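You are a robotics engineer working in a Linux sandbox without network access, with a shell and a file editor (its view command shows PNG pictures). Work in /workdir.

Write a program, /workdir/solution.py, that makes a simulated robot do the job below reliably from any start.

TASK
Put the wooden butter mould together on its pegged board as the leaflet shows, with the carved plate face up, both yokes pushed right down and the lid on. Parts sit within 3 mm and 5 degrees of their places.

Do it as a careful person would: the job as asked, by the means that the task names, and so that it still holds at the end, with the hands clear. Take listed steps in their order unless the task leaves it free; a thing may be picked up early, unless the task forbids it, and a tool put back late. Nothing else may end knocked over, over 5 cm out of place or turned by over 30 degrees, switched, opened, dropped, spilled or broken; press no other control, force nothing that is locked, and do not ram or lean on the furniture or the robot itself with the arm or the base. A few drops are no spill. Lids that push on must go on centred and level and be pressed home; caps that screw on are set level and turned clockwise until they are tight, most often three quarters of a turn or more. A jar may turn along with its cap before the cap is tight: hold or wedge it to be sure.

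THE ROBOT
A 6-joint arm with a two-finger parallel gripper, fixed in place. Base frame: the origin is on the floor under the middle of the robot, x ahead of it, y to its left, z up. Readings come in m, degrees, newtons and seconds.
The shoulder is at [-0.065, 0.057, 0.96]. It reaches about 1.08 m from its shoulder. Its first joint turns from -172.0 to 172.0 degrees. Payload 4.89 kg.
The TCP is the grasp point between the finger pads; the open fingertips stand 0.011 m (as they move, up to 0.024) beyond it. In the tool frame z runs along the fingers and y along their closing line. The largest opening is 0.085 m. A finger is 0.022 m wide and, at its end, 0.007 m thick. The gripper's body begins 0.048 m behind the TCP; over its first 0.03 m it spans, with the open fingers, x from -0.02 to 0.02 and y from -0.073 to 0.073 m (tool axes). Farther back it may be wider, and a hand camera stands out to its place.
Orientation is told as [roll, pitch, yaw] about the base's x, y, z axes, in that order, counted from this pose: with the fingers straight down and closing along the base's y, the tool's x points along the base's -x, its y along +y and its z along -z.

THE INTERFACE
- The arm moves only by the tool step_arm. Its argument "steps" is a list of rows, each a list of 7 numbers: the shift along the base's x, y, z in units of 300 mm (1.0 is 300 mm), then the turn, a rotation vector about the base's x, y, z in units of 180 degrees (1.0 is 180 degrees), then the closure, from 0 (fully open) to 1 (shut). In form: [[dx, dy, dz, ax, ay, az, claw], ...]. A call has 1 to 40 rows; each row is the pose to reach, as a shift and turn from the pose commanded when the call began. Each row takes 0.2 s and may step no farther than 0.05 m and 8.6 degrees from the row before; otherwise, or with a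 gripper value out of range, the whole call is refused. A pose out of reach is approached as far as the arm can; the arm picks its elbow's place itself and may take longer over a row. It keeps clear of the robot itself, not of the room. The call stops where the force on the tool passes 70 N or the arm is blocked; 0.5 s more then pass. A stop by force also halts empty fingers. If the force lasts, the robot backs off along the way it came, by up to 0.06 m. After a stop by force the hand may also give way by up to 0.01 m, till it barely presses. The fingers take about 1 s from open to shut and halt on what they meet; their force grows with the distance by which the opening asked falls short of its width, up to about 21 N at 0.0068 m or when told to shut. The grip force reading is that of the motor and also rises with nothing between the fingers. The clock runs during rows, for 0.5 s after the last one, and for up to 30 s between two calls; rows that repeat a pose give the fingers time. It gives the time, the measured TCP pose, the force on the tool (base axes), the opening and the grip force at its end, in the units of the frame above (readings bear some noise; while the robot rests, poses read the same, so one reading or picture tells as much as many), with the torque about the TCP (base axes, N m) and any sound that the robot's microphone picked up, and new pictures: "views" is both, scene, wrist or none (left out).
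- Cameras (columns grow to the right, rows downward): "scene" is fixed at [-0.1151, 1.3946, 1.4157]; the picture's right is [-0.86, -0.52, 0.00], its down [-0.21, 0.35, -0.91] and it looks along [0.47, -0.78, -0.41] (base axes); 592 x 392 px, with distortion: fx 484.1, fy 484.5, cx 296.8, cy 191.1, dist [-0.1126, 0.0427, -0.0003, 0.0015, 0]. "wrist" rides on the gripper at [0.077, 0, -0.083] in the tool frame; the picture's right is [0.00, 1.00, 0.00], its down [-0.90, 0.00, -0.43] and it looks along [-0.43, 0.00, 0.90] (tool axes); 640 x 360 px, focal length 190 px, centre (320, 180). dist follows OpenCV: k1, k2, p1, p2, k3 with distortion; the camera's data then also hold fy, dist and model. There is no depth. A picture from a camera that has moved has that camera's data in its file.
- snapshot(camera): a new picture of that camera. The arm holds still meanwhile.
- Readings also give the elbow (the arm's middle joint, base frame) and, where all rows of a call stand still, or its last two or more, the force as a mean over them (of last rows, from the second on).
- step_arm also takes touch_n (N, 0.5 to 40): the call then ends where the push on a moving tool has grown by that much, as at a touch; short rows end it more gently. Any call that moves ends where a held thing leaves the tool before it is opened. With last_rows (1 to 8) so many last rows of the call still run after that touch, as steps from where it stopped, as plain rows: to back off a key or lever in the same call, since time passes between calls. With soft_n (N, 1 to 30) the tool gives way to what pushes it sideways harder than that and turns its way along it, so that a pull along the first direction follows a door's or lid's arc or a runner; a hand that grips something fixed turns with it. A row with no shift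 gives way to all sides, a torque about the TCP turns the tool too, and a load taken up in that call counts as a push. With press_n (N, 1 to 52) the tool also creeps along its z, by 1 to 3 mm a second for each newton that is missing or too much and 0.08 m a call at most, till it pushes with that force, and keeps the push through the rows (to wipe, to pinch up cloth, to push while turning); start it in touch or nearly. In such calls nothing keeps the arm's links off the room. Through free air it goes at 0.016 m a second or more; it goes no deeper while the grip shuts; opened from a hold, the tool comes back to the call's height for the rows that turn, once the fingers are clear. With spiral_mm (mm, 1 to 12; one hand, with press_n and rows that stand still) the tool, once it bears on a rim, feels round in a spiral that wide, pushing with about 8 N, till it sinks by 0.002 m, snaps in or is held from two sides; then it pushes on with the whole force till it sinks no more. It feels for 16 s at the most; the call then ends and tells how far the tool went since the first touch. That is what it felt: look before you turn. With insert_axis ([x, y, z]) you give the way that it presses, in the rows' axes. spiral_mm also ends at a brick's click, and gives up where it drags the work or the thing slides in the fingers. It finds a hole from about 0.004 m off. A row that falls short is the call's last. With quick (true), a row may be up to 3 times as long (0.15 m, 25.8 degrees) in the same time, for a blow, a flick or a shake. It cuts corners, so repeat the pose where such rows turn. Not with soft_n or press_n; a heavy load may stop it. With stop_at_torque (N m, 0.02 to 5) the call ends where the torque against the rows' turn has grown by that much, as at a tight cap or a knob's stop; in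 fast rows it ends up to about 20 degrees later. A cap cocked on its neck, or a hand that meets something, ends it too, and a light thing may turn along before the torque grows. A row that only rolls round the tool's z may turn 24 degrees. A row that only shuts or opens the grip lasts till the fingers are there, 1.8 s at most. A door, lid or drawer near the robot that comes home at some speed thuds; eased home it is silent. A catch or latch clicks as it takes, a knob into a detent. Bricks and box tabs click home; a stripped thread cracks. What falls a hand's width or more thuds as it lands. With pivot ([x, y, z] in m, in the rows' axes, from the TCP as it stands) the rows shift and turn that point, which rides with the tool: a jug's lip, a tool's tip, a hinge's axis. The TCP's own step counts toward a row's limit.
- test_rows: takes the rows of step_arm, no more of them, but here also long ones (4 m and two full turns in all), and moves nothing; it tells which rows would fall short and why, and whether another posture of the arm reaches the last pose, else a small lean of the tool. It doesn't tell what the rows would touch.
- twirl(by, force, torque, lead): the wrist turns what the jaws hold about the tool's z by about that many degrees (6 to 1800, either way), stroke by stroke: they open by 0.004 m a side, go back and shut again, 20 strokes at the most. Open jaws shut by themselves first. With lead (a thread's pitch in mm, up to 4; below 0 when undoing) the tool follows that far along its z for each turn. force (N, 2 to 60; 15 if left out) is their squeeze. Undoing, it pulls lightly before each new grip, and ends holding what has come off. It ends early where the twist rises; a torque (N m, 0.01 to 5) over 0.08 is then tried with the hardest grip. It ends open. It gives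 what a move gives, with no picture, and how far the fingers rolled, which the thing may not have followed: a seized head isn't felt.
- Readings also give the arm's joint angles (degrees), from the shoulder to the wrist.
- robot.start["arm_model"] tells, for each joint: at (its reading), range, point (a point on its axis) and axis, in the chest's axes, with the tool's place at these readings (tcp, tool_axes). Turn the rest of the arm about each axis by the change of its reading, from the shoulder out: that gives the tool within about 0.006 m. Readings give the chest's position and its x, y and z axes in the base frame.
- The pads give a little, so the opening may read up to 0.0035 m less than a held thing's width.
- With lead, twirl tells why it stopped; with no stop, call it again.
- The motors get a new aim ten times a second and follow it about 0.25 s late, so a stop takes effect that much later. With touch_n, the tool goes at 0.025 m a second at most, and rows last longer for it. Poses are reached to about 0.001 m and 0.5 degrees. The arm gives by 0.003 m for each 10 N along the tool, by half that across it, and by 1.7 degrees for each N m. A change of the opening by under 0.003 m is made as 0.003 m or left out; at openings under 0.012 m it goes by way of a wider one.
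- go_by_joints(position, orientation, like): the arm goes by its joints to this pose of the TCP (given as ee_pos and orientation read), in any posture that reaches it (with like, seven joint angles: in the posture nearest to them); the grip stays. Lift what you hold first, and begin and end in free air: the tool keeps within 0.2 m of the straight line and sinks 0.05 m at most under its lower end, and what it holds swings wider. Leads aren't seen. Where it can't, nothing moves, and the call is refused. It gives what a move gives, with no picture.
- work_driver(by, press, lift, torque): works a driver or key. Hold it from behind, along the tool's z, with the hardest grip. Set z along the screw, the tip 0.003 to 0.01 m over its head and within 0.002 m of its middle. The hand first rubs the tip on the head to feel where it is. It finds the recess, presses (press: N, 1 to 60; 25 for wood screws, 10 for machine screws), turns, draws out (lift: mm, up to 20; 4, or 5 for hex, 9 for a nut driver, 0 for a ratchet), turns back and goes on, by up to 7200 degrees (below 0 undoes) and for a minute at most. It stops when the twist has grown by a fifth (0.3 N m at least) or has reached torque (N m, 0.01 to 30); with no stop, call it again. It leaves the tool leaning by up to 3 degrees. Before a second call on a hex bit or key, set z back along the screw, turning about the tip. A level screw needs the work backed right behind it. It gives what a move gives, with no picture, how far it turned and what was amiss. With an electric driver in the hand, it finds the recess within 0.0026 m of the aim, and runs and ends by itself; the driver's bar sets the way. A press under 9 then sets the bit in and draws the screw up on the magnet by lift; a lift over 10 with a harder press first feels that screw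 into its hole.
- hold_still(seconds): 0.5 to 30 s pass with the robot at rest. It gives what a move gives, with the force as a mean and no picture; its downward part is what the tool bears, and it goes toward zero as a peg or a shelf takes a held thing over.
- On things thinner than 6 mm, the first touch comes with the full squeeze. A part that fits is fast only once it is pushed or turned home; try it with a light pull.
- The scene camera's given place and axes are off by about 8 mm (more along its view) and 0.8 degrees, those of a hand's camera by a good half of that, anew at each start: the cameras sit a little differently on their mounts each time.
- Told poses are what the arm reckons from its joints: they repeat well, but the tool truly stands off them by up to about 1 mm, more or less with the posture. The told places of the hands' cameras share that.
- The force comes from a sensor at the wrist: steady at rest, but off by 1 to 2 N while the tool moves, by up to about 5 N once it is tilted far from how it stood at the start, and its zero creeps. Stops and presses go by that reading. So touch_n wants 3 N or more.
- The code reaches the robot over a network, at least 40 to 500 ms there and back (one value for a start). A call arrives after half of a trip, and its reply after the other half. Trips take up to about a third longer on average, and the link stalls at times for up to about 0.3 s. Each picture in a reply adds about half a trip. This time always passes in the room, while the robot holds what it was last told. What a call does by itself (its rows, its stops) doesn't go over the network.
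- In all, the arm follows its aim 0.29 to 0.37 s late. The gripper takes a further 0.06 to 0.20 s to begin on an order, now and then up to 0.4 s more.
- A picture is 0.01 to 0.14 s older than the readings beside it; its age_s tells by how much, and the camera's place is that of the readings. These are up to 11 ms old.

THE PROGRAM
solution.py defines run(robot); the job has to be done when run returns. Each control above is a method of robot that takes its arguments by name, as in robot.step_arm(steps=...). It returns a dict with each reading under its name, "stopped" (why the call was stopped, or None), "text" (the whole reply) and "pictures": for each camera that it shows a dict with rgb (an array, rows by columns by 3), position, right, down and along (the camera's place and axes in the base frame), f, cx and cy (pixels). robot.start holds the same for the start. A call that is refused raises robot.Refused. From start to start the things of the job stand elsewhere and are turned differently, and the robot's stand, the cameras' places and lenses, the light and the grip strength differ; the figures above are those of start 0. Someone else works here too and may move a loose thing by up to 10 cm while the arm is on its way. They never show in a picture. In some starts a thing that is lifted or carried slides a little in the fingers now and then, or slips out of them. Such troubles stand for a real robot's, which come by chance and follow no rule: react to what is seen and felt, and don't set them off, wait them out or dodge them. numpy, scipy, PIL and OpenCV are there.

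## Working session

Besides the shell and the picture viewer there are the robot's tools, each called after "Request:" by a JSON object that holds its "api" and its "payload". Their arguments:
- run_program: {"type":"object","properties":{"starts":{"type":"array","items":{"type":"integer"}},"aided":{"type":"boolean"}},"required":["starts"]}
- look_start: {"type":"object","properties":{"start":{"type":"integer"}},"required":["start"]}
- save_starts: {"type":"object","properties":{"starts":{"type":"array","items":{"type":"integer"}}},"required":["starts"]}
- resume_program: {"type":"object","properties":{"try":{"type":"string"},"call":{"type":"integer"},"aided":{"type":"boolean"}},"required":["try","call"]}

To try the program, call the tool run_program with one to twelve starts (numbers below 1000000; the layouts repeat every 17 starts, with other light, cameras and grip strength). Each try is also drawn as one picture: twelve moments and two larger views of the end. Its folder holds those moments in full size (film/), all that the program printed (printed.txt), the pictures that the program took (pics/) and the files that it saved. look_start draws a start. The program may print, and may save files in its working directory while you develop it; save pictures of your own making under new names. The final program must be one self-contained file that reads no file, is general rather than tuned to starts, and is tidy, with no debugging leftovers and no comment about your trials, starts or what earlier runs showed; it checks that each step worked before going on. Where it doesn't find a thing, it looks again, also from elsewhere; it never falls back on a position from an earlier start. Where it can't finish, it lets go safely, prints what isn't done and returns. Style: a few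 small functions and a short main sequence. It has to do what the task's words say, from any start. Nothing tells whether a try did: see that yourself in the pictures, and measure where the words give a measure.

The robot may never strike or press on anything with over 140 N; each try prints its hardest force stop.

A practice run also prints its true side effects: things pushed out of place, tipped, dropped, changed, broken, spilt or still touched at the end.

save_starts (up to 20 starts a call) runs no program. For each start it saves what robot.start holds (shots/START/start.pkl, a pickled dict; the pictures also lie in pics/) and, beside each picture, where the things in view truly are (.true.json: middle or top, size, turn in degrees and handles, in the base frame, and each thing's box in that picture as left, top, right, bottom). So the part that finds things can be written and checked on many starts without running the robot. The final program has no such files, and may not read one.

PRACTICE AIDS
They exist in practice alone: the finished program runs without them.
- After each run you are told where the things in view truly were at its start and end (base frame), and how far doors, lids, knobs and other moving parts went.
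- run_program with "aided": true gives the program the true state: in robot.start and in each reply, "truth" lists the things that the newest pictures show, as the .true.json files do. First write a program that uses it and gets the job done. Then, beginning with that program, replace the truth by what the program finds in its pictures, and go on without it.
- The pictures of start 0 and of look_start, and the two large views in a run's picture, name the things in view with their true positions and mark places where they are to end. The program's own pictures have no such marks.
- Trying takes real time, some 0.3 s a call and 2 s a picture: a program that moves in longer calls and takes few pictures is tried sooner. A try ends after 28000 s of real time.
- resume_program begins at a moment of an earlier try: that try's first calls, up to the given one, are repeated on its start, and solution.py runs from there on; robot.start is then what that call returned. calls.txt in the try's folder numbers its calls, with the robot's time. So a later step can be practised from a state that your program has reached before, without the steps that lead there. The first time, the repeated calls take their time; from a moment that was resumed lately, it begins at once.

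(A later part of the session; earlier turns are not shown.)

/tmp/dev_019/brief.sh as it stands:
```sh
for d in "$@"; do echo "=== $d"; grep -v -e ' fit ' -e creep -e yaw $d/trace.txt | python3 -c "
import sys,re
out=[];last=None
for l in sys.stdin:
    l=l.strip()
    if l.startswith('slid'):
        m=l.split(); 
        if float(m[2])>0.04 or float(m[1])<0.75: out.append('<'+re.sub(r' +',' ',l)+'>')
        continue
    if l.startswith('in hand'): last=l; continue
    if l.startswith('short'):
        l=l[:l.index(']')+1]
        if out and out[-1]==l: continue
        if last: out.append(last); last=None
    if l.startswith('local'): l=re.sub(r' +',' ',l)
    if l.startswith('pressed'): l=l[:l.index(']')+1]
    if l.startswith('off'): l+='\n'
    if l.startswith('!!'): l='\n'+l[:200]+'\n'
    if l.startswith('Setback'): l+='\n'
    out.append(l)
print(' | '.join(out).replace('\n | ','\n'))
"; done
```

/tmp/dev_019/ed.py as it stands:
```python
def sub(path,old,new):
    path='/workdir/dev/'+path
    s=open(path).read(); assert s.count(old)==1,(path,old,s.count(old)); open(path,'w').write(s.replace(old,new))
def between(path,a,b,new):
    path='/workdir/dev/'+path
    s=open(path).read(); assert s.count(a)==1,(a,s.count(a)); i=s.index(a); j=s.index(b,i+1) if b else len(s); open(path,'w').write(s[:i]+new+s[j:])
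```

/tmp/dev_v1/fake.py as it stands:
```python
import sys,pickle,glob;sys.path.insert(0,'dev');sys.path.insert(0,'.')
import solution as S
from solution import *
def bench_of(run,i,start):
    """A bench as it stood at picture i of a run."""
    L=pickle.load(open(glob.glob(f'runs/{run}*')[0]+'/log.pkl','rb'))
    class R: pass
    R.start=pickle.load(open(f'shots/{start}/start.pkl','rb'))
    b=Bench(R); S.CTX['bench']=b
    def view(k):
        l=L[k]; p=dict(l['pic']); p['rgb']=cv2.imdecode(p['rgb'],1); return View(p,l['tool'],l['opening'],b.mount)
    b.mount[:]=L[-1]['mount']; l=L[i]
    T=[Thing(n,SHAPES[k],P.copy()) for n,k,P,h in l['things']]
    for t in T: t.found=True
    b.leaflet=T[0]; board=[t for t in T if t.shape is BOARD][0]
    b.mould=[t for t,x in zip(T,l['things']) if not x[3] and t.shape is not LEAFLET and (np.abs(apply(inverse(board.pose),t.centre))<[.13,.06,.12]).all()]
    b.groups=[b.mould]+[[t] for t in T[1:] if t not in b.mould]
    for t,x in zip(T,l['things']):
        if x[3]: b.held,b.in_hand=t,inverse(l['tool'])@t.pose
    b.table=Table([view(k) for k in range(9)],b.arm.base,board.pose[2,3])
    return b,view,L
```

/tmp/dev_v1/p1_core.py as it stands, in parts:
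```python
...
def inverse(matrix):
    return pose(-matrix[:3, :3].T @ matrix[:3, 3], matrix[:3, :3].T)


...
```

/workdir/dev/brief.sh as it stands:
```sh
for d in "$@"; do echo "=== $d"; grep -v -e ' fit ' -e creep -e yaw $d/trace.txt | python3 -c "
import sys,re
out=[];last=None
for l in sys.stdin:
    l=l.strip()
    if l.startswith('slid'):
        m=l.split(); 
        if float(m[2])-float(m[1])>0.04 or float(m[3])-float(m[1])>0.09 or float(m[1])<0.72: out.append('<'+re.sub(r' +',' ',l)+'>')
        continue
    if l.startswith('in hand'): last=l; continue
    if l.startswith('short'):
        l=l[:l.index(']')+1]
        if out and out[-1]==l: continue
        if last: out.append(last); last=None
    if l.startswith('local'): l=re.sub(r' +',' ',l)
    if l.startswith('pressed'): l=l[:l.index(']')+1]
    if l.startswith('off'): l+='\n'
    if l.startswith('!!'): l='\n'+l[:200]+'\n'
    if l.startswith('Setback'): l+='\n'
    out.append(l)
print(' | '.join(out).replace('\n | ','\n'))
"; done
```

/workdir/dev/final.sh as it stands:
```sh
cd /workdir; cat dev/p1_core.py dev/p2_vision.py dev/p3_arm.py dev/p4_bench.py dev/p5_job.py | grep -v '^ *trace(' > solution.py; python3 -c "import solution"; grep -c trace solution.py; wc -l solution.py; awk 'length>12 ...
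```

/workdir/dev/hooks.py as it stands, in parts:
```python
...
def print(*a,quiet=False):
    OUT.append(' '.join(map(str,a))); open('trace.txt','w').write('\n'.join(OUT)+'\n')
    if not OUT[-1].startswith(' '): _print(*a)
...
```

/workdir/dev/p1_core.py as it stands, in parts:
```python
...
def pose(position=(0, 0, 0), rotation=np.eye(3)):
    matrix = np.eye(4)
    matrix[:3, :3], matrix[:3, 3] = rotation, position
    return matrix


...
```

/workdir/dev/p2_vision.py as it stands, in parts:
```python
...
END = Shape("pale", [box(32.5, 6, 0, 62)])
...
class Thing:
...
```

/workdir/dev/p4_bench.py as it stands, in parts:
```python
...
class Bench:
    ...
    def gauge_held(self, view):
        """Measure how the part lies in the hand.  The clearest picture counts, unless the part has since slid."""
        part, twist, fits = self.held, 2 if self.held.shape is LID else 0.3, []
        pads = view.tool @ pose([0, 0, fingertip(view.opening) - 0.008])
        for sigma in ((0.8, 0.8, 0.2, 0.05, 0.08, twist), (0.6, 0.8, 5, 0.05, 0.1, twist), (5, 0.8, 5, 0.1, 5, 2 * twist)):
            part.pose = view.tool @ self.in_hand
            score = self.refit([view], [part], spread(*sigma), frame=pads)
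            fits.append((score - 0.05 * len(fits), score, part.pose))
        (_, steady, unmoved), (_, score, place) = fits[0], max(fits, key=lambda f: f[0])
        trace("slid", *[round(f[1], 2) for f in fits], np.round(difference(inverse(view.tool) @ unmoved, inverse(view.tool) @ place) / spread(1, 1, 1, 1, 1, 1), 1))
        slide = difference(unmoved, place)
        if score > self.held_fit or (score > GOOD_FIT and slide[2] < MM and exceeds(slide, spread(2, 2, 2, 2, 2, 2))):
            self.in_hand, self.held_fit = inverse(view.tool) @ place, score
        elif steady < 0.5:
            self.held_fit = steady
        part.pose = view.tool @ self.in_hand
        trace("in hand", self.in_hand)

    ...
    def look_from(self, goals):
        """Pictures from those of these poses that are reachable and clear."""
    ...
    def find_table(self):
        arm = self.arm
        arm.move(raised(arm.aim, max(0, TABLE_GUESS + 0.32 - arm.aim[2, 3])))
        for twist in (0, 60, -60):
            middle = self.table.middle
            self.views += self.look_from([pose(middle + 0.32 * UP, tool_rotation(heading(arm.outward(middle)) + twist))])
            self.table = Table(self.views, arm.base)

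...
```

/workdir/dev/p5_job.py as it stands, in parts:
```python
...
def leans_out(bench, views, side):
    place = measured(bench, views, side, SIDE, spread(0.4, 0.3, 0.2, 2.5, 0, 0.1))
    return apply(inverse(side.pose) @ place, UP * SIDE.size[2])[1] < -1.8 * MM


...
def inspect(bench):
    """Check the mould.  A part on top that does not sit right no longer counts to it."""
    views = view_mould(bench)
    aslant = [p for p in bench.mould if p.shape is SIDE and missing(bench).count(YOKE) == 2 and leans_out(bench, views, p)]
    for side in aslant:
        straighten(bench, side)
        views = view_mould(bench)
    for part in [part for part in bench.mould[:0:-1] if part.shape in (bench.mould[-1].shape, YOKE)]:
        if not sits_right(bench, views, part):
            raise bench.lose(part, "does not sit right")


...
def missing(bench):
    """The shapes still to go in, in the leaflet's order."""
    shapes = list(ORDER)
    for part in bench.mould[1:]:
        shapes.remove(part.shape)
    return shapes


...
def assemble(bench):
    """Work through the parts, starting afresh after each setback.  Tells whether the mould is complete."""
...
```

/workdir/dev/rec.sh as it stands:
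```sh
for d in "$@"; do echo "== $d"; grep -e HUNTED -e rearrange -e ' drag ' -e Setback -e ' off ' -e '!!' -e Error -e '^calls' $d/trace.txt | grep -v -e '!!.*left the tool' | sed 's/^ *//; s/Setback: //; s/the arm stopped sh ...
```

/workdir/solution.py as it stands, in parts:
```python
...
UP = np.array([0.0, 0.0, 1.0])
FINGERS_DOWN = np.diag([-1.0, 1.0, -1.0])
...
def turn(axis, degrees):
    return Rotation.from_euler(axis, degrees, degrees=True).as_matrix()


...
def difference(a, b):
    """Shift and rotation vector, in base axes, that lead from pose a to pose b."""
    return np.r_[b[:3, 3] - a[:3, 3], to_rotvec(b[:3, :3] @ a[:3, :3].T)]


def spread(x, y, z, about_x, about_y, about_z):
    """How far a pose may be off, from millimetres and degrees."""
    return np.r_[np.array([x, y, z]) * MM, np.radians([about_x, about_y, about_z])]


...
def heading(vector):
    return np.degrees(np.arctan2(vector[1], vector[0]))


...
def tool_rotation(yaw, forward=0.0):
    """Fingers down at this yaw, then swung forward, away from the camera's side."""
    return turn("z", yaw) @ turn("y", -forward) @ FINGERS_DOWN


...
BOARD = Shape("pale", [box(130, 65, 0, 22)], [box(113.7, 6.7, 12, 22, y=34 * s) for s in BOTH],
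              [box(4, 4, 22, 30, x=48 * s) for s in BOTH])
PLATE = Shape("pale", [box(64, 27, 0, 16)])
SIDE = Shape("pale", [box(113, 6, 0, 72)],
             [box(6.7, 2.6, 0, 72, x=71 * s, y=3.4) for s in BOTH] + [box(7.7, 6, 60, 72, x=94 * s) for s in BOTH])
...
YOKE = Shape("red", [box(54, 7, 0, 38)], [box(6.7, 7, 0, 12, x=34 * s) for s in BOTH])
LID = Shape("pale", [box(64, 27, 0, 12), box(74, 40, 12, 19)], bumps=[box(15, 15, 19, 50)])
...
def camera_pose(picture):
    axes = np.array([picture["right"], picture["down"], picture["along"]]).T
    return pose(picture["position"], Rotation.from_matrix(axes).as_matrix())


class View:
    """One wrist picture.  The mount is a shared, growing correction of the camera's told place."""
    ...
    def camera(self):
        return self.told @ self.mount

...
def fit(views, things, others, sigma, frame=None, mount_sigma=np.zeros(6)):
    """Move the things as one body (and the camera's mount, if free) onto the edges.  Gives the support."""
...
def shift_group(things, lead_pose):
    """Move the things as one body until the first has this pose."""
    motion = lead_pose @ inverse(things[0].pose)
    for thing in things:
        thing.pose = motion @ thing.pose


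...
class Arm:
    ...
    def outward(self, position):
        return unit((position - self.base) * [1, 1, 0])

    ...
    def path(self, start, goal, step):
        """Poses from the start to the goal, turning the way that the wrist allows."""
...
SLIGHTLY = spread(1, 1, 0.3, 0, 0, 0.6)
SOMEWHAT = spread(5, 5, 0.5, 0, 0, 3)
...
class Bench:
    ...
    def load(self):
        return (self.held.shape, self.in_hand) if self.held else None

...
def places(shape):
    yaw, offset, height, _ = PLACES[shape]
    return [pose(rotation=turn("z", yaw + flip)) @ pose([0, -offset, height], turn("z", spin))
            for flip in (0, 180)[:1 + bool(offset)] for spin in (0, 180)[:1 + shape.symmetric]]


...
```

```bash
cd /workdir; cat > /tmp/c.txt <<'EOF'
end=Thing('end',END,pose([0.606,-0.284,0.80])); end.handled=True; bench.groups.append([end])
print(assemble(bench))
EOF
python3 dev/resume.py 022_start7 89 /tmp/c.txt
```

```text
call 300 held None [['board', 'plate', 'long side', 'long side', 'end'], ['holder'], ['holder'], ['lid'], ['yoke'], ['yoke']]
```

Request:
{"api": "resume_program", "payload": {"try": "022_start7", "call": 300, "aided": true}}

```text
start 7: the program ran to its end; ended at 972 s after 222 calls; force stops 0; side effects: none; picture: runs/023_start7/film.png
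truly, at the start (base frame, m): mould board middle [0.56, -0.268, 0.755], turned -19.0 degrees; carved plate middle [0.8, -0.702, 0.748], turned -101.0 degrees; long mould side middle [0.709, -0.024, 0.786], turned -89.0 degrees; short mould end middle [0.724, -0.425, 0.781], turned -84.0 degrees; locking yoke middle [0.592, 0.109, 0.759], turned 92.0 degrees; long mould side middle [0.767, -0.023, 0.786], turned 91.0 degrees; short mould end middle [0.731, -0.482, 0.781], turned -84.0 degrees; locking yoke middle [0.562, -0.012, 0.759], turned -90.0 degrees; mould lid middle [0.477, -0.492, 0.765], turned -47.0 degrees; long draining holder middle [0.738, -0.023, 0.751], turned -89.0 degrees
truly, at the end (base frame, m): mould board middle [0.559, -0.268, 0.755], turned -19.0 degrees; long mould side middle [0.548, -0.3, 0.788], turned -20.0 degrees; locking yoke middle [0.47, -0.237, 0.819], turned -19.0 degrees; long mould side middle [0.57, -0.236, 0.788], turned 161.0 degrees; locking yoke middle [0.648, -0.299, 0.819], turned 160.0 degrees; mould lid middle [0.559, -0.268, 0.837], turned -19.0 degrees; short draining holder middle [0.728, -0.453, 0.751], turned -84.0 degrees; long draining holder middle [0.738, -0.023, 0.751], turned -89.0 degrees; butter mould leaflet middle [0.976, -0.343, 0.873], turned -101.0 degrees
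Setback: the mould does not look as it should.
True
calls 222 pictures 56 robot time 971.5 cpu 19
```

```bash
cd /workdir; ls runs | tail -3; sh dev/rec.sh runs/023_start7; sh dev/brief.sh runs/023_start7 | cut -c1-700
```

```text
022_start4
022_start7
023_start7
== runs/023_start7
HUNTED [9] end 0.85 at [606, -284, 834] up [0.68, 0, 0.73] off 1.7
the mould does not look as it should.
calls 222 pictures 56 robot time 971.5 cpu 19
=== runs/023_start7
boxes [1.11 0.89 0.88 0.86 0.85] | HUNTED [9] end 0.85 at [606.0, -284.0, 834.0] up [-0.68, 0.0, 0.73] off 1.7 | <slid 0.85 0.85 0.98 [-2.6 -0.1 1. -0. -1.5 0. ]> | Setback: the mould does not look as it should.
local 0.92 [-0.22 0.27 -0.04 7.08 -0. -0.04] | local 0.92 [-0.57 -0.03 0.12 6.75 0. -0.04] | off 0.12 -0.52 0.08 -0.38 -0.49 -0.03 0.97
<slid 0.88 0.89 0.98 [0. 0. 0. 0. 0. 0.]> | local 0.87 [-0.19 0.21 -0.01 0. 0. 0. ] | local 0.9 [-0.31 0.21 -0. 0. 0. -0. ] | in hand [-1.34, 0.14, 66.68] [-0.0, -0.1, 0.01] | short [-0.5, 0.3, 0.5] | local 0.92 [-0.27 -0.04 -0.1 0.16 0. 0.05] | local 0.91 [-0.05 0.01 0.05 -0.12 0. -0.04] | off 0.47 0.51 -0.36 0.23 -0.02 -0.20 0.97
off 0.08 -0.28 0.06 -0.32 -0.42 -0.02 0.96
local 0.92 [-0.31 -0.19 -0.03 0. 0. -0. ] | local 0.91 [-0.19 0.14 -0.01 0. 0. -0. ] | in hand [-0.54, 0.19, 50.75] [-0.0, 0.1, -0.01] | short [-0.3, 0.2, 12.0] | short [-1.3, -0.4, 0.1] | resync [ 0.1  1.4 -3.  -0.1  0.  -0.2] | pressed [-0.2, 0.7, -0.3] | off -0.02 0.39 -0.11 -0.14 -0.19 0.33 0.89
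local 0.96 [ 0.61 -0.1 -0.03 0. 0. 0. ] | local 0.86 [-0.1 -0.39 0.02 0. 0. -0. ] | in hand [0.43, 0.06, 49.67] [0.0, -0.0, 0.03] | short [-0.1, -0.3, 12.5] | short [-1.3, -1.5, 0.6] | pressed [0.1, 0.6, -0.1] | off 0.12 -0.48 -0.18 -0.33 -0.41 -0.14 0.89
off -0.02 0.06 -0.20 -0.03 -0.21 0.13 0.9
<slid 0.74 0.79 0.83 [0. 0. 0. 0. 0. 0.]> | in hand [-0.95, 0.23, 53.79] [-0.0, -0.02, 0.04] | short [-0.3, 0.1, 0.9] | pressed [-0.3, 0.4, -0.1] | off 0.26 0.25 0.15 -0.51 0.11 0.26 0.85
off 0.07 -0.29 0.04 -0.27 -0.52 -0.18 0.92
off -0.13 -0.01 -0.47 -0.08 -0.06 0.13 0.9
True | calls 222 pictures 56 robot time 971.5 cpu 19
```

View /workdir/runs/023_start7/film.png

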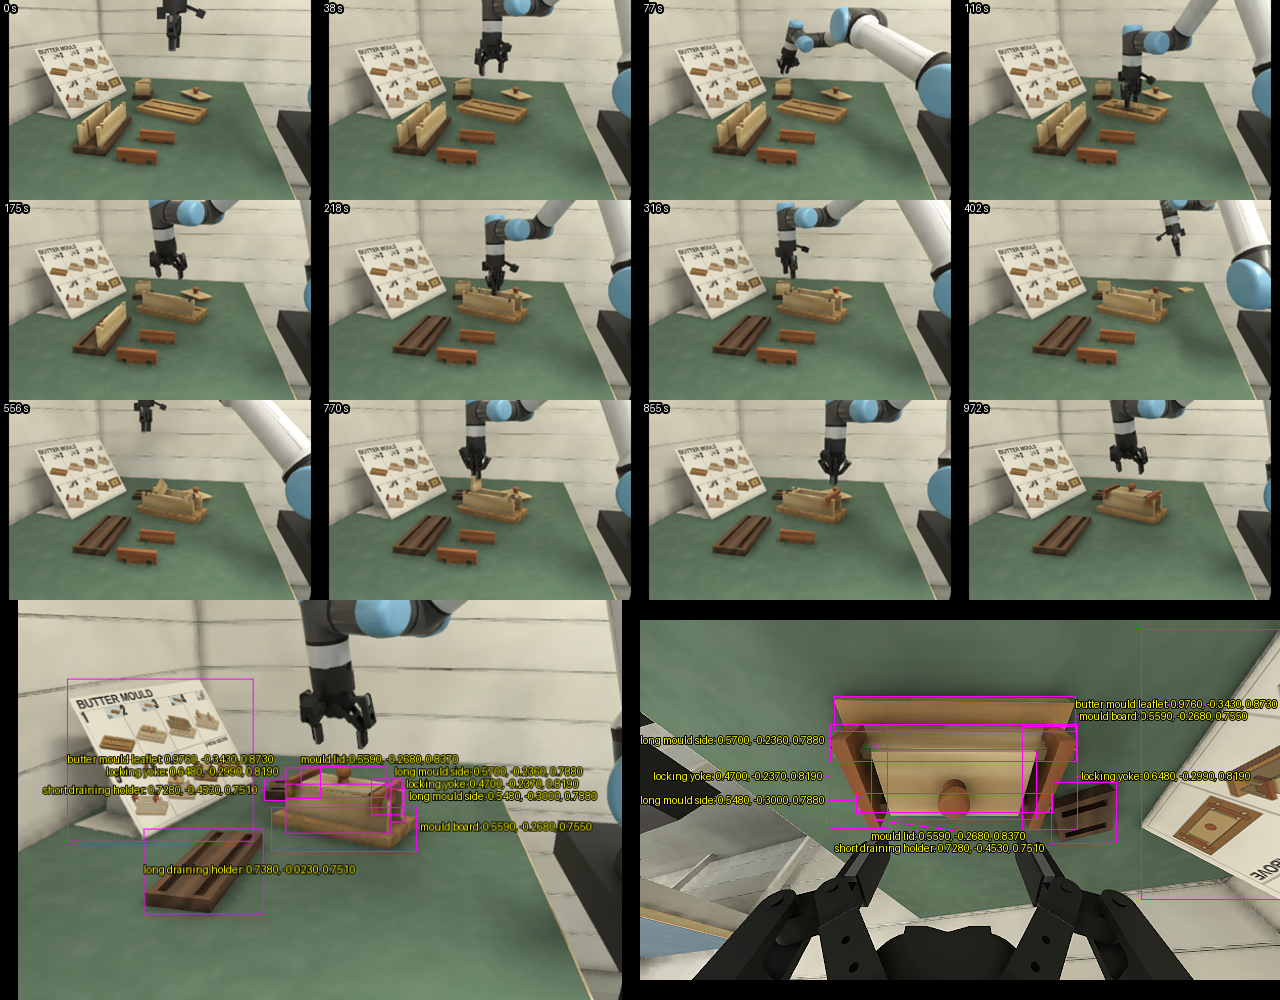

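```bash
cd /workdir; cat > /tmp/e.py <<'EOF'
import sys; sys.path.insert(0,'dev')
from ed import *
sub('p4_bench.py','''        for sigma in ((0.8, 0.8, 0.2, 0.05, 0.08, twist), (0.6, 0.8, 5, 0.05, 0.1, twist), (5, 0.8, 5, 0.1, 5, 2 * twist)):
''','''        for sigma in ((0.8, 0.8, 0.2, 0.05, 0.08, twist), (0.6, 0.8, 5, 0.05, 0.1, twist),
                      (5, 0.8, 5, 0.1, 5, 2 * twist)):
''')
sub('p4_bench.py','''            self.views += self.look_from([pose(middle + 0.32 * UP, tool_rotation(heading(arm.outward(middle)) + twist))])
''','''            yaw = heading(arm.outward(middle)) + twist
            self.views += self.look_from([pose(middle + 0.32 * UP, tool_rotation(yaw))])
''')
sub('p5_job.py','''    aslant = [p for p in bench.mould if p.shape is SIDE and missing(bench).count(YOKE) == 2 and leans_out(bench, views, p)]
    for side in aslant:
''','''    unlocked = missing(bench).count(YOKE) == 2
    for side in [part for part in bench.mould if unlocked and part.shape is SIDE and leans_out(bench, views, part)]:
''')
EOF
python3 /tmp/e.py; sh dev/final.sh; python3 -m pyflakes solution.py 2>&1 | head
```

```text
0
1556 solution.py
python3.13: No module named pyflakes
```

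Request:
{"api": "run_program", "payload": {"starts": [43,44,45,46,47,48]}}

```text
start 43: the program ran to its end; ended at 961 s after 470 calls; force stops 0; side effects: none; picture: runs/024_start43/film.png
truly, at the start (base frame, m): mould board middle [0.565, 0.238, 0.755], turned 160.0 degrees; carved plate middle [0.647, -0.227, 0.748], turned 173.0 degrees; long mould side middle [0.692, 0.558, 0.786], turned -93.0 degrees; short mould end middle [0.802, 0.059, 0.781], turned -130.0 degrees; locking yoke middle [0.427, 0.486, 0.759], turned 27.0 degrees; long mould side middle [0.75, 0.555, 0.786], turned 87.0 degrees; short mould end middle [0.765, 0.014, 0.781], turned -130.0 degrees; locking yoke middle [0.589, 0.508, 0.759], turned 11.0 degrees; mould lid middle [0.602, 0.03, 0.765], turned -3.0 degrees; short draining holder middle [0.783, 0.037, 0.751], turned -130.0 degrees
truly, at the end (base frame, m): mould board middle [0.562, 0.238, 0.755], turned 160.0 degrees; long mould side middle [0.574, 0.27, 0.788], turned 160.0 degrees; locking yoke middle [0.65, 0.206, 0.819], turned -20.0 degrees; long mould side middle [0.549, 0.206, 0.788], turned -20.0 degrees; short mould end middle [0.495, 0.262, 0.793], turned -20.0 degrees; locking yoke middle [0.474, 0.27, 0.819], turned -20.0 degrees; mould lid middle [0.561, 0.237, 0.837], turned -20.0 degrees; short draining holder middle [0.783, 0.037, 0.751], turned -130.0 degrees; long draining holder middle [0.721, 0.557, 0.751], turned -93.0 degrees
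Setback: the arm stopped short (stopped in row 2: the held thing left the tool; the commanded pose is now the measured one).
Setback: the arm stopped short (stopped in row 6: the held thing left the tool; the commanded pose is now the measured one).
Setback: the arm stopped short (stopped in row 6: the held thing left the tool; the commanded pose is now the measured one).
The butter mould is assembled.

start 44: the program ran to its end; ended at 794 s after 424 calls; force stops 0; side effects: none; picture: runs/024_start44/film.png
truly, at the start (base frame, m): mould board middle [0.574, 0.249, 0.755], turned -39.0 degrees; carved plate middle [0.747, -0.181, 0.748], turned 163.0 degrees; long mould side middle [0.709, 0.552, 0.786], turned -110.0 degrees; short mould end middle [0.745, 0.073, 0.781], turned -83.0 degrees; locking yoke middle [0.477, 0.558, 0.759], turned 11.0 degrees; long mould side middle [0.763, 0.532, 0.786], turned 70.0 degrees; short mould end middle [0.752, 0.015, 0.781], turned -83.0 degrees; locking yoke middle [0.522, 0.453, 0.759], turned -62.0 degrees; mould lid middle [0.599, -0.016, 0.765], turned 139.0 degrees; short draining holder middle [0.748, 0.044, 0.751], turned -83.0 degrees
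truly, at the end (base frame, m): mould board middle [0.581, 0.253, 0.755], turned -38.0 degrees; long mould side middle [0.602, 0.28, 0.788], turned 142.0 degrees; short mould end middle [0.525, 0.297, 0.793], turned -38.0 degrees; locking yoke middle [0.655, 0.196, 0.819], turned -38.0 degrees; long mould side middle [0.56, 0.226, 0.788], turned -38.0 degrees; short mould end middle [0.637, 0.209, 0.793], turned -38.0 degrees; locking yoke middle [0.507, 0.311, 0.819], turned -38.0 degrees; mould lid middle [0.58, 0.254, 0.837], turned 142.0 degrees; short draining holder middle [0.748, 0.044, 0.751], turned -83.0 degrees; butter mould leaflet middle [0.954, 0.194, 0.873], turned -93.0 degrees; long draining holder middle [0.736, 0.542, 0.751], turned -110.0 degrees
Setback: the arm stopped short (stopped in row 7: the held thing left the tool; the commanded pose is now the measured one).
The butter mould is assembled.

start 45: the program ran to its end; ended at 887 s after 381 calls; force stops 0; side effects: none; picture: runs/024_start45/film.png
truly, at the start (base frame, m): mould board middle [0.624, 0.359, 0.755], turned -3.0 degrees; carved plate middle [1.014, 0.151, 0.748], turned -28.0 degrees; long mould side middle [0.416, 0.608, 0.786], turned -36.0 degrees; short mould end middle [0.829, 0.269, 0.781], turned -80.0 degrees; locking yoke middle [0.288, 0.558, 0.759], turned 24.0 degrees; long mould side middle [0.45, 0.655, 0.786], turned 144.0 degrees; short mould end middle [0.839, 0.212, 0.781], turned -80.0 degrees; locking yoke middle [0.321, 0.365, 0.759], turned -29.0 degrees; mould lid middle [0.737, 0.064, 0.765], turned 153.0 degrees; long draining holder middle [0.433, 0.631, 0.751], turned -36.0 degrees
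truly, at the end (base frame, m): mould board middle [0.621, 0.365, 0.755], turned -3.0 degrees; long mould side middle [0.618, 0.331, 0.788], turned -3.0 degrees; short mould end middle [0.549, 0.37, 0.793], turned -3.0 degrees; locking yoke middle [0.714, 0.36, 0.819], turned -3.0 degrees; long mould side middle [0.622, 0.4, 0.788], turned 177.0 degrees; short mould end middle [0.692, 0.362, 0.793], turned -3.0 degrees; locking yoke middle [0.527, 0.371, 0.819], turned -3.0 degrees; mould lid middle [0.619, 0.367, 0.837], turned 177.0 degrees; short draining holder middle [0.834, 0.24, 0.751], turned -80.0 degrees; butter mould leaflet middle [0.919, 0.524, 0.873], turned -44.0 degrees; long draining holder middle [0.433, 0.631, 0.751], turned -36.0 degrees
Setback: the arm stopped short (stopped in row 1: the held thing left the tool; the commanded pose is now the measured one).
Setback: the arm stopped short (stopped in row 5: the held thing left the tool; the commanded pose is now the measured one).
The butter mould is assembled.

start 46: the program ran to its end; ended at 749 s after 303 calls; force stops 0; side effects: none; picture: runs/024_start46/film.png
truly, at the start (base frame, m): mould board middle [0.622, 0.156, 0.755], turned -6.0 degrees; carved plate middle [0.868, -0.099, 0.748], turned -26.0 degrees; long mould side middle [0.716, 0.456, 0.786], turned -88.0 degrees; short mould end middle [0.713, 0.029, 0.781], turned -78.0 degrees; locking yoke middle [0.613, 0.505, 0.759], turned 88.0 degrees; long mould side middle [0.774, 0.457, 0.786], turned 92.0 degrees; short mould end middle [0.725, -0.027, 0.781], turned -78.0 degrees; locking yoke middle [0.58, 0.314, 0.759], turned -114.0 degrees; mould lid middle [0.452, -0.027, 0.765],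 turned -58.0 degrees; short draining holder middle [0.719, 0.001, 0.751], turned -78.0 degrees
truly, at the end (base frame, m): mould board middle [0.62, 0.158, 0.755], turned -6.0 degrees; long mould side middle [0.623, 0.191, 0.788], turned 174.0 degrees; short mould end middle [0.549, 0.165, 0.793], turned -6.0 degrees; locking yoke middle [0.526, 0.168, 0.819], turned 174.0 degrees; long mould side middle [0.616, 0.124, 0.788], turned -6.0 degrees; locking yoke middle [0.713, 0.147, 0.819], turned -6.0 degrees; mould lid middle [0.619, 0.158, 0.837], turned -7.0 degrees; short draining holder middle [0.719, 0.001, 0.751], turned -78.0 degrees; butter mould leaflet middle [0.971, 0.258, 0.873], turned -93.0 degrees; long draining holder middle [0.745, 0.457, 0.751], turned -88.0 degrees
The butter mould is assembled.

start 47: the program ran to its end; ended at 613 s after 311 calls; force stops 0; side effects: none; picture: runs/024_start47/film.png
truly, at the start (base frame, m): mould board middle [0.636, 0.244, 0.755], turned 29.0 degrees; carved plate middle [0.808, -0.149, 0.748], turned -96.0 degrees; long mould side middle [0.749, 0.506, 0.786], turned -82.0 degrees; short mould end middle [0.82, 0.045, 0.781], turned -121.0 degrees; locking yoke middle [0.54, 0.58, 0.759], turned 169.0 degrees; long mould side middle [0.807, 0.515, 0.786], turned 98.0 degrees; short mould end middle [0.791, -0.005, 0.781], turned -121.0 degrees; locking yoke middle [0.575, 0.428, 0.759], turned -119.0 degrees; mould lid middle [0.658, 0.003, 0.765], turned -80.0 degrees; short draining holder middle [0.805, 0.02, 0.751], turned -121.0 degrees
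truly, at the end (base frame, m): mould board middle [0.635, 0.244, 0.755], turned 29.0 degrees; long mould side middle [0.618, 0.273, 0.788], turned -151.0 degrees; locking yoke middle [0.553, 0.197, 0.819], turned 29.0 degrees; long mould side middle [0.651, 0.213, 0.788], turned 29.0 degrees; short mould end middle [0.573, 0.208, 0.793], turned -151.0 degrees; locking yoke middle [0.717, 0.289, 0.819], turned -151.0 degrees; mould lid middle [0.635, 0.244, 0.837], turned 29.0 degrees; long draining holder middle [0.778, 0.511, 0.751], turned -82.0 degrees; short draining holder middle [0.805, 0.02, 0.751], turned -121.0 degrees; butter mould leaflet middle [1.02, 0.183, 0.873], turned -89.0 degrees
The butter mould is assembled.

start 48: the program ran to its end; ended at 823 s after 437 calls; force stops 0; side effects: none; picture: runs/024_start48/film.png
truly, at the start (base frame, m): mould board middle [0.615, 0.341, 0.755], turned 96.0 degrees; carved plate middle [0.926, -0.182, 0.748], turned -114.0 degrees; long mould side middle [0.763, 0.53, 0.786], turned -82.0 degrees; short mould end middle [0.829, 0.11, 0.781], turned -64.0 degrees; locking yoke middle [0.675, 0.619, 0.759], turned 149.0 degrees; long mould side middle [0.821, 0.538, 0.786], turned 98.0 degrees; short mould end middle [0.854, 0.057, 0.781], turned -64.0 degrees; locking yoke middle [0.63, 0.506, 0.759], turned -83.0 degrees; mould lid middle [0.648, -0.047, 0.765], turned -34.0 degrees
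truly, at the end (base frame, m): mould board middle [0.615, 0.342, 0.755], turned 95.0 degrees; long mould side middle [0.581, 0.338, 0.788], turned -85.0 degrees; short mould end middle [0.622, 0.271, 0.793], turned -85.0 degrees; locking yoke middle [0.624, 0.247, 0.819], turned 95.0 degrees; long mould side middle [0.649, 0.344, 0.788], turned 95.0 degrees; short mould end middle [0.609, 0.412, 0.793], turned -85.0 degrees; locking yoke middle [0.606, 0.435, 0.819], turned -85.0 degrees; mould lid middle [0.615, 0.342, 0.837], turned 95.0 degrees; long draining holder middle [0.792, 0.534, 0.751], turned -81.0 degrees; short draining holder middle [0.841, 0.084, 0.751], turned -64.0 degrees
Setback: the plate does not sit right.
Setback: the arm stopped short (stopped in row 9: the held thing left the tool; the commanded pose is now the measured one).
Setback: the arm stopped short (stopped in row 11: the held thing left the tool; the commanded pose is now the measured one).
The butter mould is assembled.
```

```bash
cd /workdir; cp solution.py dev/final_v1.py; ls runs/024_start45 runs/024_start45/film; ls runs/024_start45/pics | tail -4; ls runs/024_start45/pics | wc -l; cat runs/024_start48/printed.txt; sed -n 28,75p runs/024_start48/calls.txt | cut -c1-170
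```

```text
runs/024_start45:
calls.txt
film
film.png
pics
printed.txt
solution.py

runs/024_start45/film:
00_0s.png
01_25s.png
02_72s.png
03_114s.png
04_151s.png
05_197s.png
06_284s.png
07_356s.png
08_442s.png
09_549s.png
10_760s.png
11_887s.png
425_wrist.json
425_wrist.png
427_wrist.json
427_wrist.png
212
Setback: the plate does not sit right.
Setback: the arm stopped short (stopped in row 9: the held thing left the tool; the commanded pose is now the measured one).
Setback: the arm stopped short (stopped in row 11: the held thing left the tool; the commanded pose is now the measured one).
The butter mould is assembled.
28 49.2 s step_arm
29 49.2 s snapshot
30 53.6 s step_arm
31 53.6 s snapshot
32 56.0 s step_arm
33 56.0 s snapshot
34 71.1 s step_arm
35 76.0 s step_arm
36 76.1 s snapshot
37 77.0 s step_arm
38 79.7 s step_arm
39 79.8 s snapshot
40 80.7 s step_arm
41 82.6 s step_arm
42 83.9 s step_arm
43 85.0 s step_arm
44 89.8 s step_arm
45 89.8 s snapshot
46 92.5 s step_arm
47 94.0 s step_arm
48 95.3 s step_arm
49 96.6 s step_arm
50 97.9 s step_arm
51 99.2 s step_arm
52 101.5 s step_arm
53 103.2 s step_arm
54 105.1 s step_arm
55 106.8 s step_arm
56 108.8 s step_arm
57 108.9 s snapshot
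58 113.3 s step_arm
59 113.3 s snapshot
60 115.6 s step_arm
61 116.9 s step_arm
62 119.6 s step_arm
63 119.7 s snapshot
64 122.6 s step_arm
65 122.6 s snapshot
66 125.6 s step_arm
67 125.6 s snapshot
68 128.4 s step_arm
69 128.4 s snapshot
70 131.4 s step_arm
71 131.4 s snapshot
72 134.2 s step_arm
73 134.2 s snapshot
74 140.6 s step_arm
75 140.6 s snapshot
```

View /workdir/runs/024_start45/film.png

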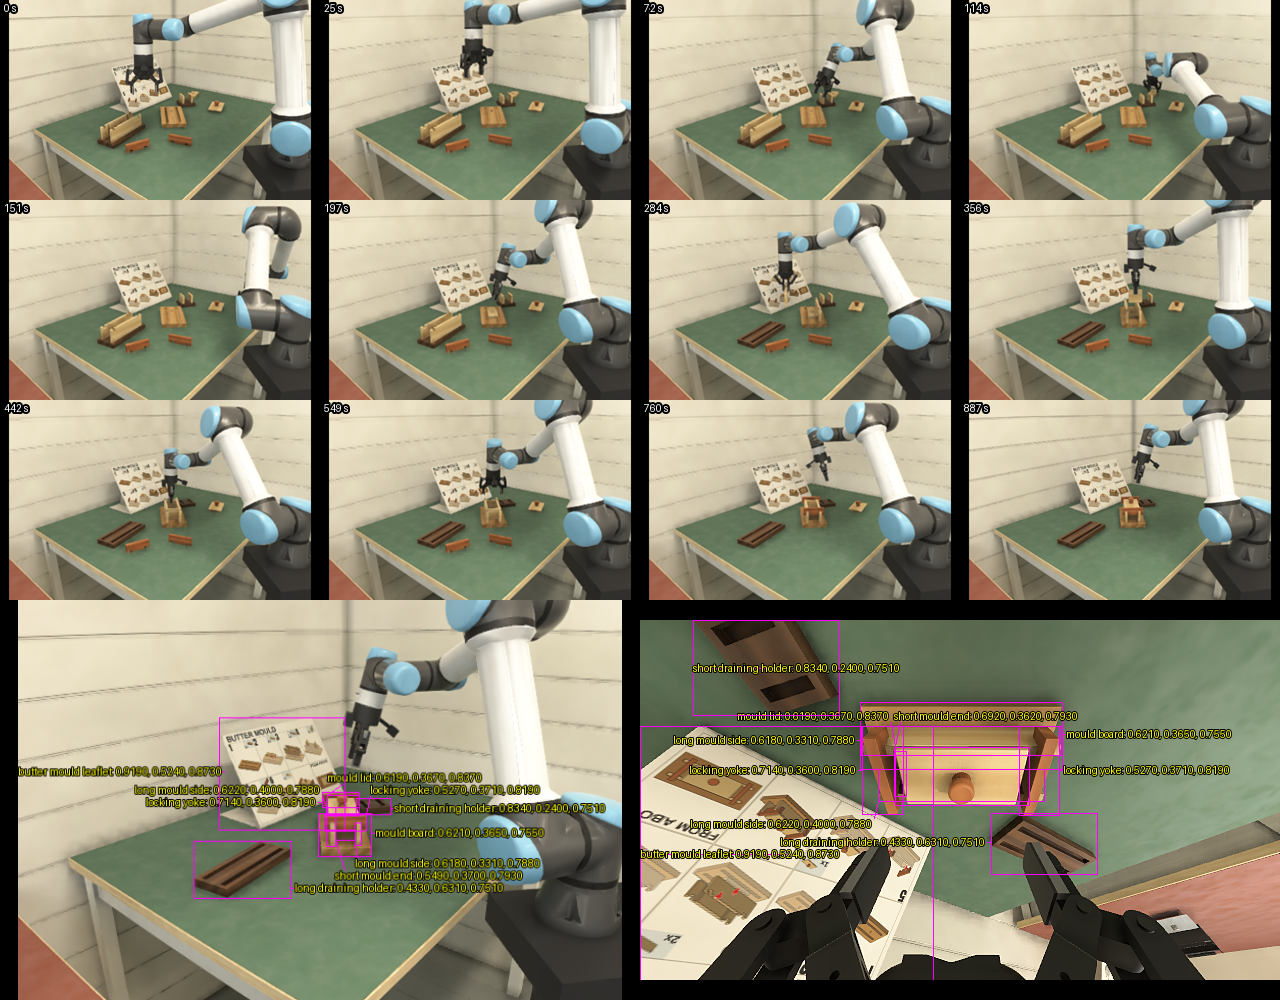

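```bash
cd /workdir; head -c 900 shots/0/pics/*wrist.true.json 2>/dev/null || ls shots/0 shots/0/*; echo; tail -42 runs/024_start45/calls.txt | tr '\n' ';'; echo; cat dev/show.py
```

```text
{"time_s": 0.0, "things": [{"name": "mould board", "centre": [0.48, 0.317, 0.755], "size": [0.26, 0.13, 0.03], "yaw": 48.0, "tilt": 0, "foot_top_z": [0.74, 0.77], "box": [241, 212, 318, 284]}, {"name": "carved plate", "centre": [0.816, -0.12, 0.748], "size": [0.128, 0.054, 0.016], "yaw": -146.0, "tilt": 0, "foot_top_z": [0.74, 0.756]}, {"name": "long mould side", "centre": [0.697, 0.573, 0.786], "size": [0.226, 0.012, 0.072], "yaw": -104.0, "tilt": 0, "foot_top_z": [0.75, 0.822], "box": [320, 293, 388, 323]}, {"name": "short mould end", "centre": [0.748, 0.17, 0.781], "size": [0.012, 0.065, 0.062], "yaw": -116.0, "tilt": 0, "foot_top_z": [0.75, 0.812], "box": [232, 303, 242, 325]}, {"name": "locking yoke", "centre": [0.435, 0.602, 0.759], "size": [0.014, 0.108, 0.038], "yaw": -166.0, "tilt": 0, "foot_top_z": [0.74, 0.778], "box": [349, 231, 382, 251]}, {"name": "long mould side", "centre
340 778.2 s snapshot;341 786.7 s step_arm;342 790.0 s step_arm;343 790.5 s snapshot;344 795.5 s step_arm;345 796.0 s snapshot;346 799.0 s step_arm;347 802.8 s step_arm;348 803.2 s snapshot;349 804.8 s step_arm;350 807.7 s step_arm;351 808.1 s snapshot;352 809.6 s step_arm;353 811.9 s step_arm;354 813.6 s step_arm;355 815.2 s step_arm;356 819.6 s step_arm;357 820.1 s snapshot;358 823.0 s step_arm;359 823.4 s snapshot;360 826.1 s step_arm;361 826.5 s snapshot;362 829.1 s step_arm;363 830.8 s step_arm;364 832.7 s step_arm;365 834.5 s step_arm;366 837.1 s step_arm;367 837.6 s snapshot;368 855.6 s step_arm;369 858.3 s step_arm;370 860.6 s step_arm;371 863.0 s step_arm;372 864.5 s step_arm;373 867.7 s step_arm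;374 869.7 s step_arm;375 872.7 s step_arm;376 875.3 s step_arm;377 875.8 s snapshot;378 880.7 s step_arm;379 881.2 s snapshot;380 884.7 s step_arm;381 886.4 s step_arm;
import sys,pickle,glob;sys.path.insert(0,'dev')
from t1 import *
SHAPES=[BOARD,PLATE,SIDE,END,YOKE,LID,LONG_HOLDER,SHORT_HOLDER,LEAFLET]
def logof(run): return pickle.load(open(glob.glob(f'runs/{run}*')[0]+'/log.pkl','rb'))
def frame(L,i,after=True):
    l=L[i]; p=dict(l['pic']); p['rgb']=cv2.imdecode(p['rgb'],1)
    v=View(p,l['tool'],l['opening'],(l['mount'] if not np.allclose(l['mount'],np.eye(4)) else L[-1]['mount']).copy())
    T=[Thing(n,SHAPES[k],P.copy()) for n,k,P,h in l['things']]; fitted=[]
    for t,x in zip(T,l['things']): t.held=x[3]
    for ts,q in l['fits'] if after else []:
        for n,k,P in ts:
            c=[t for t in T if t.name==n]
            if not c: t=Thing(n,SHAPES[k],P); t.held=False; T.append(t)
            else: t=min(c,key=lambda t:np.linalg.norm(t.pose[:3,3]-P[:3,3]))
            t.pose=P
            if t not in fitted: fitted.append(t)
    return v,T,fitted
if __name__=='__main__':
    L=logof(sys.argv[1]); sc=float(sys.argv[3]); ims=[]
    x0,y0,x1,y1=[int(int(x)*sc) for x in (sys.argv[5] if len(sys.argv)>5 else '0,0,640,360').split(',')]
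    for i in map(int,sys.argv[2].split(',')):
        v,T,F=frame(L,i); F=F or [t for t in T if t.name!='leaflet']
        im=(draw(v,F,[t for t in T if t not in F],sc) if F else cv2.resize(v.image[...,2::-1].astype(np.uint8),None,fx=sc,fy=sc))[y0:y1,x0:x1].copy(); cv2.putText(im,str(i),(5,20),0,0.7,(0,255,255),2); ims.append(im)
    cv2.imwrite('m0.png',mont(ims,int(sys.argv[4])))
```

```bash
cd /workdir; cat runs/024_start45/pics/427_wrist.json | head -c 700; echo; cat > dev/o1.py <<'EOF'
"""o1.py RUN x y yaw(end) x y yaw(start): measure the finished mould from the run's own pictures"""
import sys,glob,json,pickle;sys.path.insert(0,'.')
import solution as S
from solution import *
run=sys.argv[1]; st=int(run.split('start')[1]); x,y,yaw,x0,y0,yaw0=map(float,sys.argv[2:8])
fs=sorted(glob.glob(f'runs/{run}/pics/*_wrist.json')); mount=np.eye(4)
s0=pickle.load(open(f'shots/{st%17}/start.pkl','rb'))
cih=inverse(pose(s0['ee_pos'],turn('xyz',s0['orientation'])@FINGERS_DOWN))@camera_pose(s0['pictures']['wrist'])
def view(f):
    j=json.load(open(f)); j=j.get('camera',j) if isinstance(j.get('camera'),dict) else j
    p=dict(j); p['rgb']=cv2.imread(f[:-4]+'png')[...,::-1]
    return View(p,camera_pose(p)@inverse(cih),0.085,mount)
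V=[view(f) for f in fs[:18]]
b=Thing('board',BOARD,pose([x0,y0,0.74],turn('z',yaw0)))
V=[v for v in V if np.linalg.norm(v.camera[:3,3]-b.centre)<0.29]
print(len(V),fit(V,[b],[],spread(8,8,3,0,0,2),mount_sigma=spread(4,4,6,.5,.5,.5)),fit(V,[b],[],spread(1,1,1,0,0,.5),mount_sigma=spread(1,1,1,.3,.3,.3)),b.pose[:3,3])
b.pose=pose([x,y,b.pose[2,3]],turn('z',yaw)); M=[b]
for sh in (PLATE,SIDE,END,YOKE,LID):
    M+=[Thing('p',sh,b.pose@p) for p in places(sh)[::1+sh.symmetric]]
W=[view(f) for f in fs[-2:]]
print('group',fit(W,M,[],SOMEWHAT),b.pose[:3,3])
def offs():
    for t in M[2:]:
        u=Thing('p',t.shape,t.pose); q=fit(W,[u],[o for o in M if o is not t],spread(1,1,3,1.5,1.5,.7)); m=pose(t.shape.centre)
        print('  ',np.round(t.shape.size*1e3),round(q,2),np.round(difference(t.pose@m,u.pose@m)/spread(1,1,1,1,1,1),2))
offs()
u=Thing('b',BOARD,b.pose); print('board',fit(W,[u],M[1:],SLIGHTLY),u.pose[:3,3]); shift_group(M,u.pose); offs()
EOF
python3 dev/o1.py 024_start45 0.621 0.365 -3 0.624 0.359 -3; python3 dev/o1.py 024_start44 0.581 0.253 -38 0.574 0.249 -39
```

```text
{"position": [0.6164, 0.2526, 0.979], "right": [-0.9987, 0.0514, -0.0049], "down": [0.0361, 0.7634, 0.6449], "along": [0.0369, 0.6439, -0.7642], "f": 189.5, "cx": 320.0, "cy": 180.0, "age_s": 0.11}
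6 0.9739771677026511 0.9738466158852764 [0.62462374 0.36004834 0.739145  ]
group 0.7943086593494608 [0.62093338 0.36586659 0.73877198]
   [226.  12.  72.] 0.87 [-0.46 -0.13 -0.08  0.09 -0.24 -0.01]
   [226.  12.  72.] 0.79 [-0.5   0.37  0.18 -0.53 -0.17 -0.05]
   [65. 12. 62.] 0.0 [0. 0. 0. 0. 0. 0.]
   [65. 12. 62.] 0.84 [ 0.8   0.04  6.69  0.01  1.34 -0.02]
   [108.  14.  38.] 0.91 [-0.09  0.08  0.4  -0.14 -0.75 -0.16]
   [108.  14.  38.] 0.94 [ 0.    0.33 -0.42  0.25 -0.34  0.01]
   [148.  80.  19.] 0.85 [-1.1   1.56  0.68 -0.06 -0.14 -0.05]
board 0.9149879559221507 [0.62131361 0.36574659 0.73887539]
   [226.  12.  72.] 0.85 [-0.9  -0.09  0.09 -0.03 -0.18 -0.13]
   [226.  12.  72.] 0.81 [-0.88  0.42  0.17 -0.56 -0.1  -0.08]
   [65. 12. 62.] 0.0 [0. 0. 0. 0. 0. 0.]
   [65. 12. 62.] 0.61 [ 0.6   0.16  6.83 -0.15  1.16 -0.03]
   [108.  14.  38.] 0.91 [-0.42  0.14  0.24 -0.04 -0.71 -0.13]
   [108.  14.  38.] 0.94 [-0.38  0.56 -0.5   0.23 -0.32 -0.03]
   [148.  80.  19.] 0.85 [-1.47  1.68  0.6  -0.06 -0.14 -0.08]
1 0.0 0.0 [0.574 0.249 0.74 ]
group 0.37599438782087646 [0.57928598 0.25799521 0.7392829 ]
   [226.  12.  72.] 0.37 [ 0.49  0.63 -1.56 -0.42  0.87  0.5 ]
   [226.  12.  72.] 0.37 [ 0.13  0.1  -1.67  0.24  0.89  0.13]
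   [65. 12. 62.] 0.0 [0. 0. 0. 0. 0. 0.]
   [65. 12. 62.] 0.0 [-0.03  0.08 -0.08 -0.12 -0.01  0.02]
   [108.  14.  38.] 0.7 [-0.94  2.89  1.86 -1.73 -1.64 -0.81]
   [108.  14.  38.] 0.37 [-0.13  0.92  1.82 -1.43 -1.23  0.03]
   [148.  80.  19.] 0.67 [ 0.85 -0.95 -0.22 -2.52  2.15 -0.02]
board 0.3719883776029133 [0.57843973 0.25847417 0.73906863]
   [226.  12.  72.] 0.4 [ 0.65  0.45 -1.75 -1.13  0.4   0.34]
   [226.  12.  72.] 0.39 [ 0.46 -0.2  -1.61 -0.03  0.33 -0.14]
   [65. 12. 62.] 0.0 [0. 0. 0. 0. 0. 0.]
   [65. 12. 62.] 0.54 [-1.55  1.08  8.82 -0.89 -1.27  0.07]
   [108.  14.  38.] 0.72 [-0.38  2.72  2.21 -1.4  -1.37 -0.67]
   [108.  14.  38.] 0.35 [ 0.65  0.3   2.02 -1.5  -1.34  0.11]
   [148.  80.  19.] 0.67 [ 1.66 -1.42  0.02 -2.53  2.12  0.01]
```

```bash
cd /workdir; ls runs/024_start48/pics/*.png | sed 's/.*\///; s/_wrist.png//' | head -48 | tr '\n' ' '; python3 - <<'EOF'
import glob,cv2,numpy as np
fs=sorted(glob.glob('runs/024_start48/pics/*_wrist.png'))
snaps=[int(l.split()[0]) for l in open('runs/024_start48/calls.txt') if 'snapshot' in l]
print(len(fs),len(snaps))
d=dict(zip(snaps,fs[len(fs)-len(snaps):]))
print([s for s in snaps if s<110])
ims=[]
for c in (33,36,39,45,57,59):
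    im=cv2.imread(d[c])[20:320,140:500]; im=cv2.resize(im,None,fx=1.15,fy=1.15); cv2.putText(im,str(c),(5,20),0,0.7,(0,255,255),2); ims.append(im)
cv2.imwrite('m0.png',np.vstack([np.hstack(ims[:3]),np.hstack(ims[3:])]))
EOF
```

```text
000_scene.png 000 006 008 011 013 016 018 021 023 026 028 031 033 036 038 041 045 049 057 072 074 079 082 084 086 089 091 094 096 099 101 105 108 115 117 120 130 132 136 139 146 148 150 167 169 173 176 119 118
[5, 7, 9, 11, 13, 15, 17, 19, 21, 23, 25, 27, 29, 31, 33, 36, 39, 45, 57, 59, 63, 65, 67, 69, 71, 73, 75, 77, 79, 81, 84, 87, 93, 95, 97, 106, 108]
```

View /workdir/m0.png

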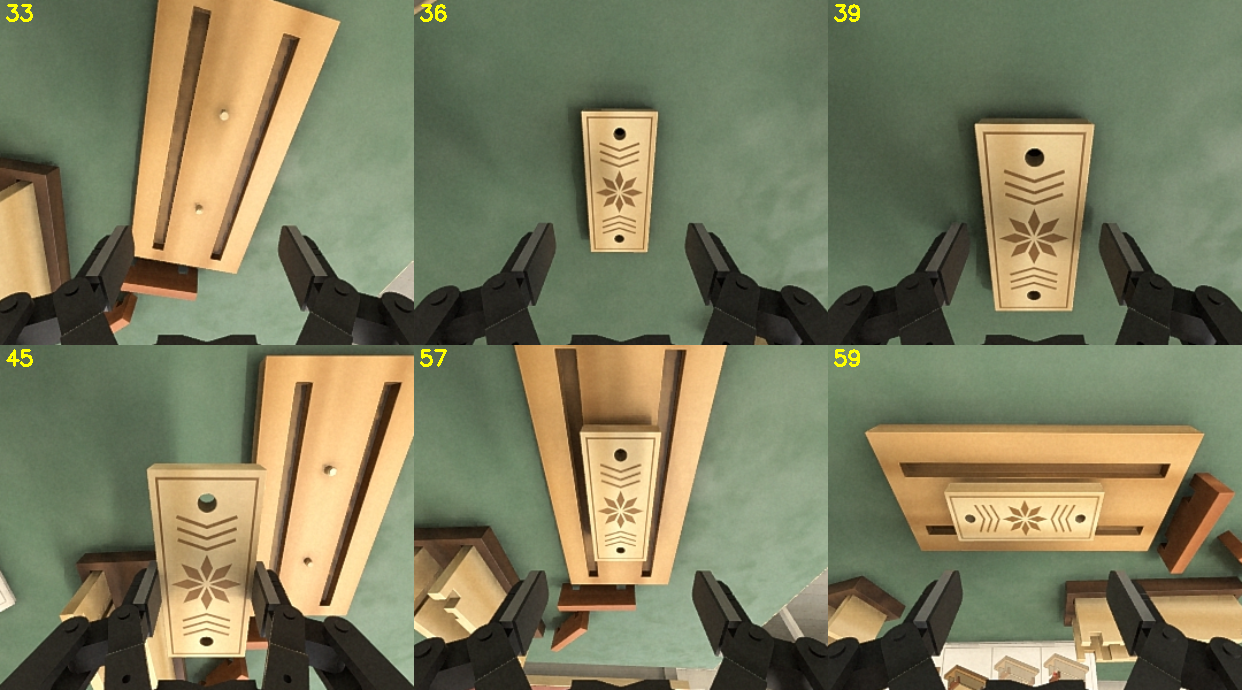

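Request:
{"api": "save_starts", "payload": {"starts": [48]}}

```text
shots/48: start.pkl, pics/000_scene.true.json, pics/000_wrist.true.json
```

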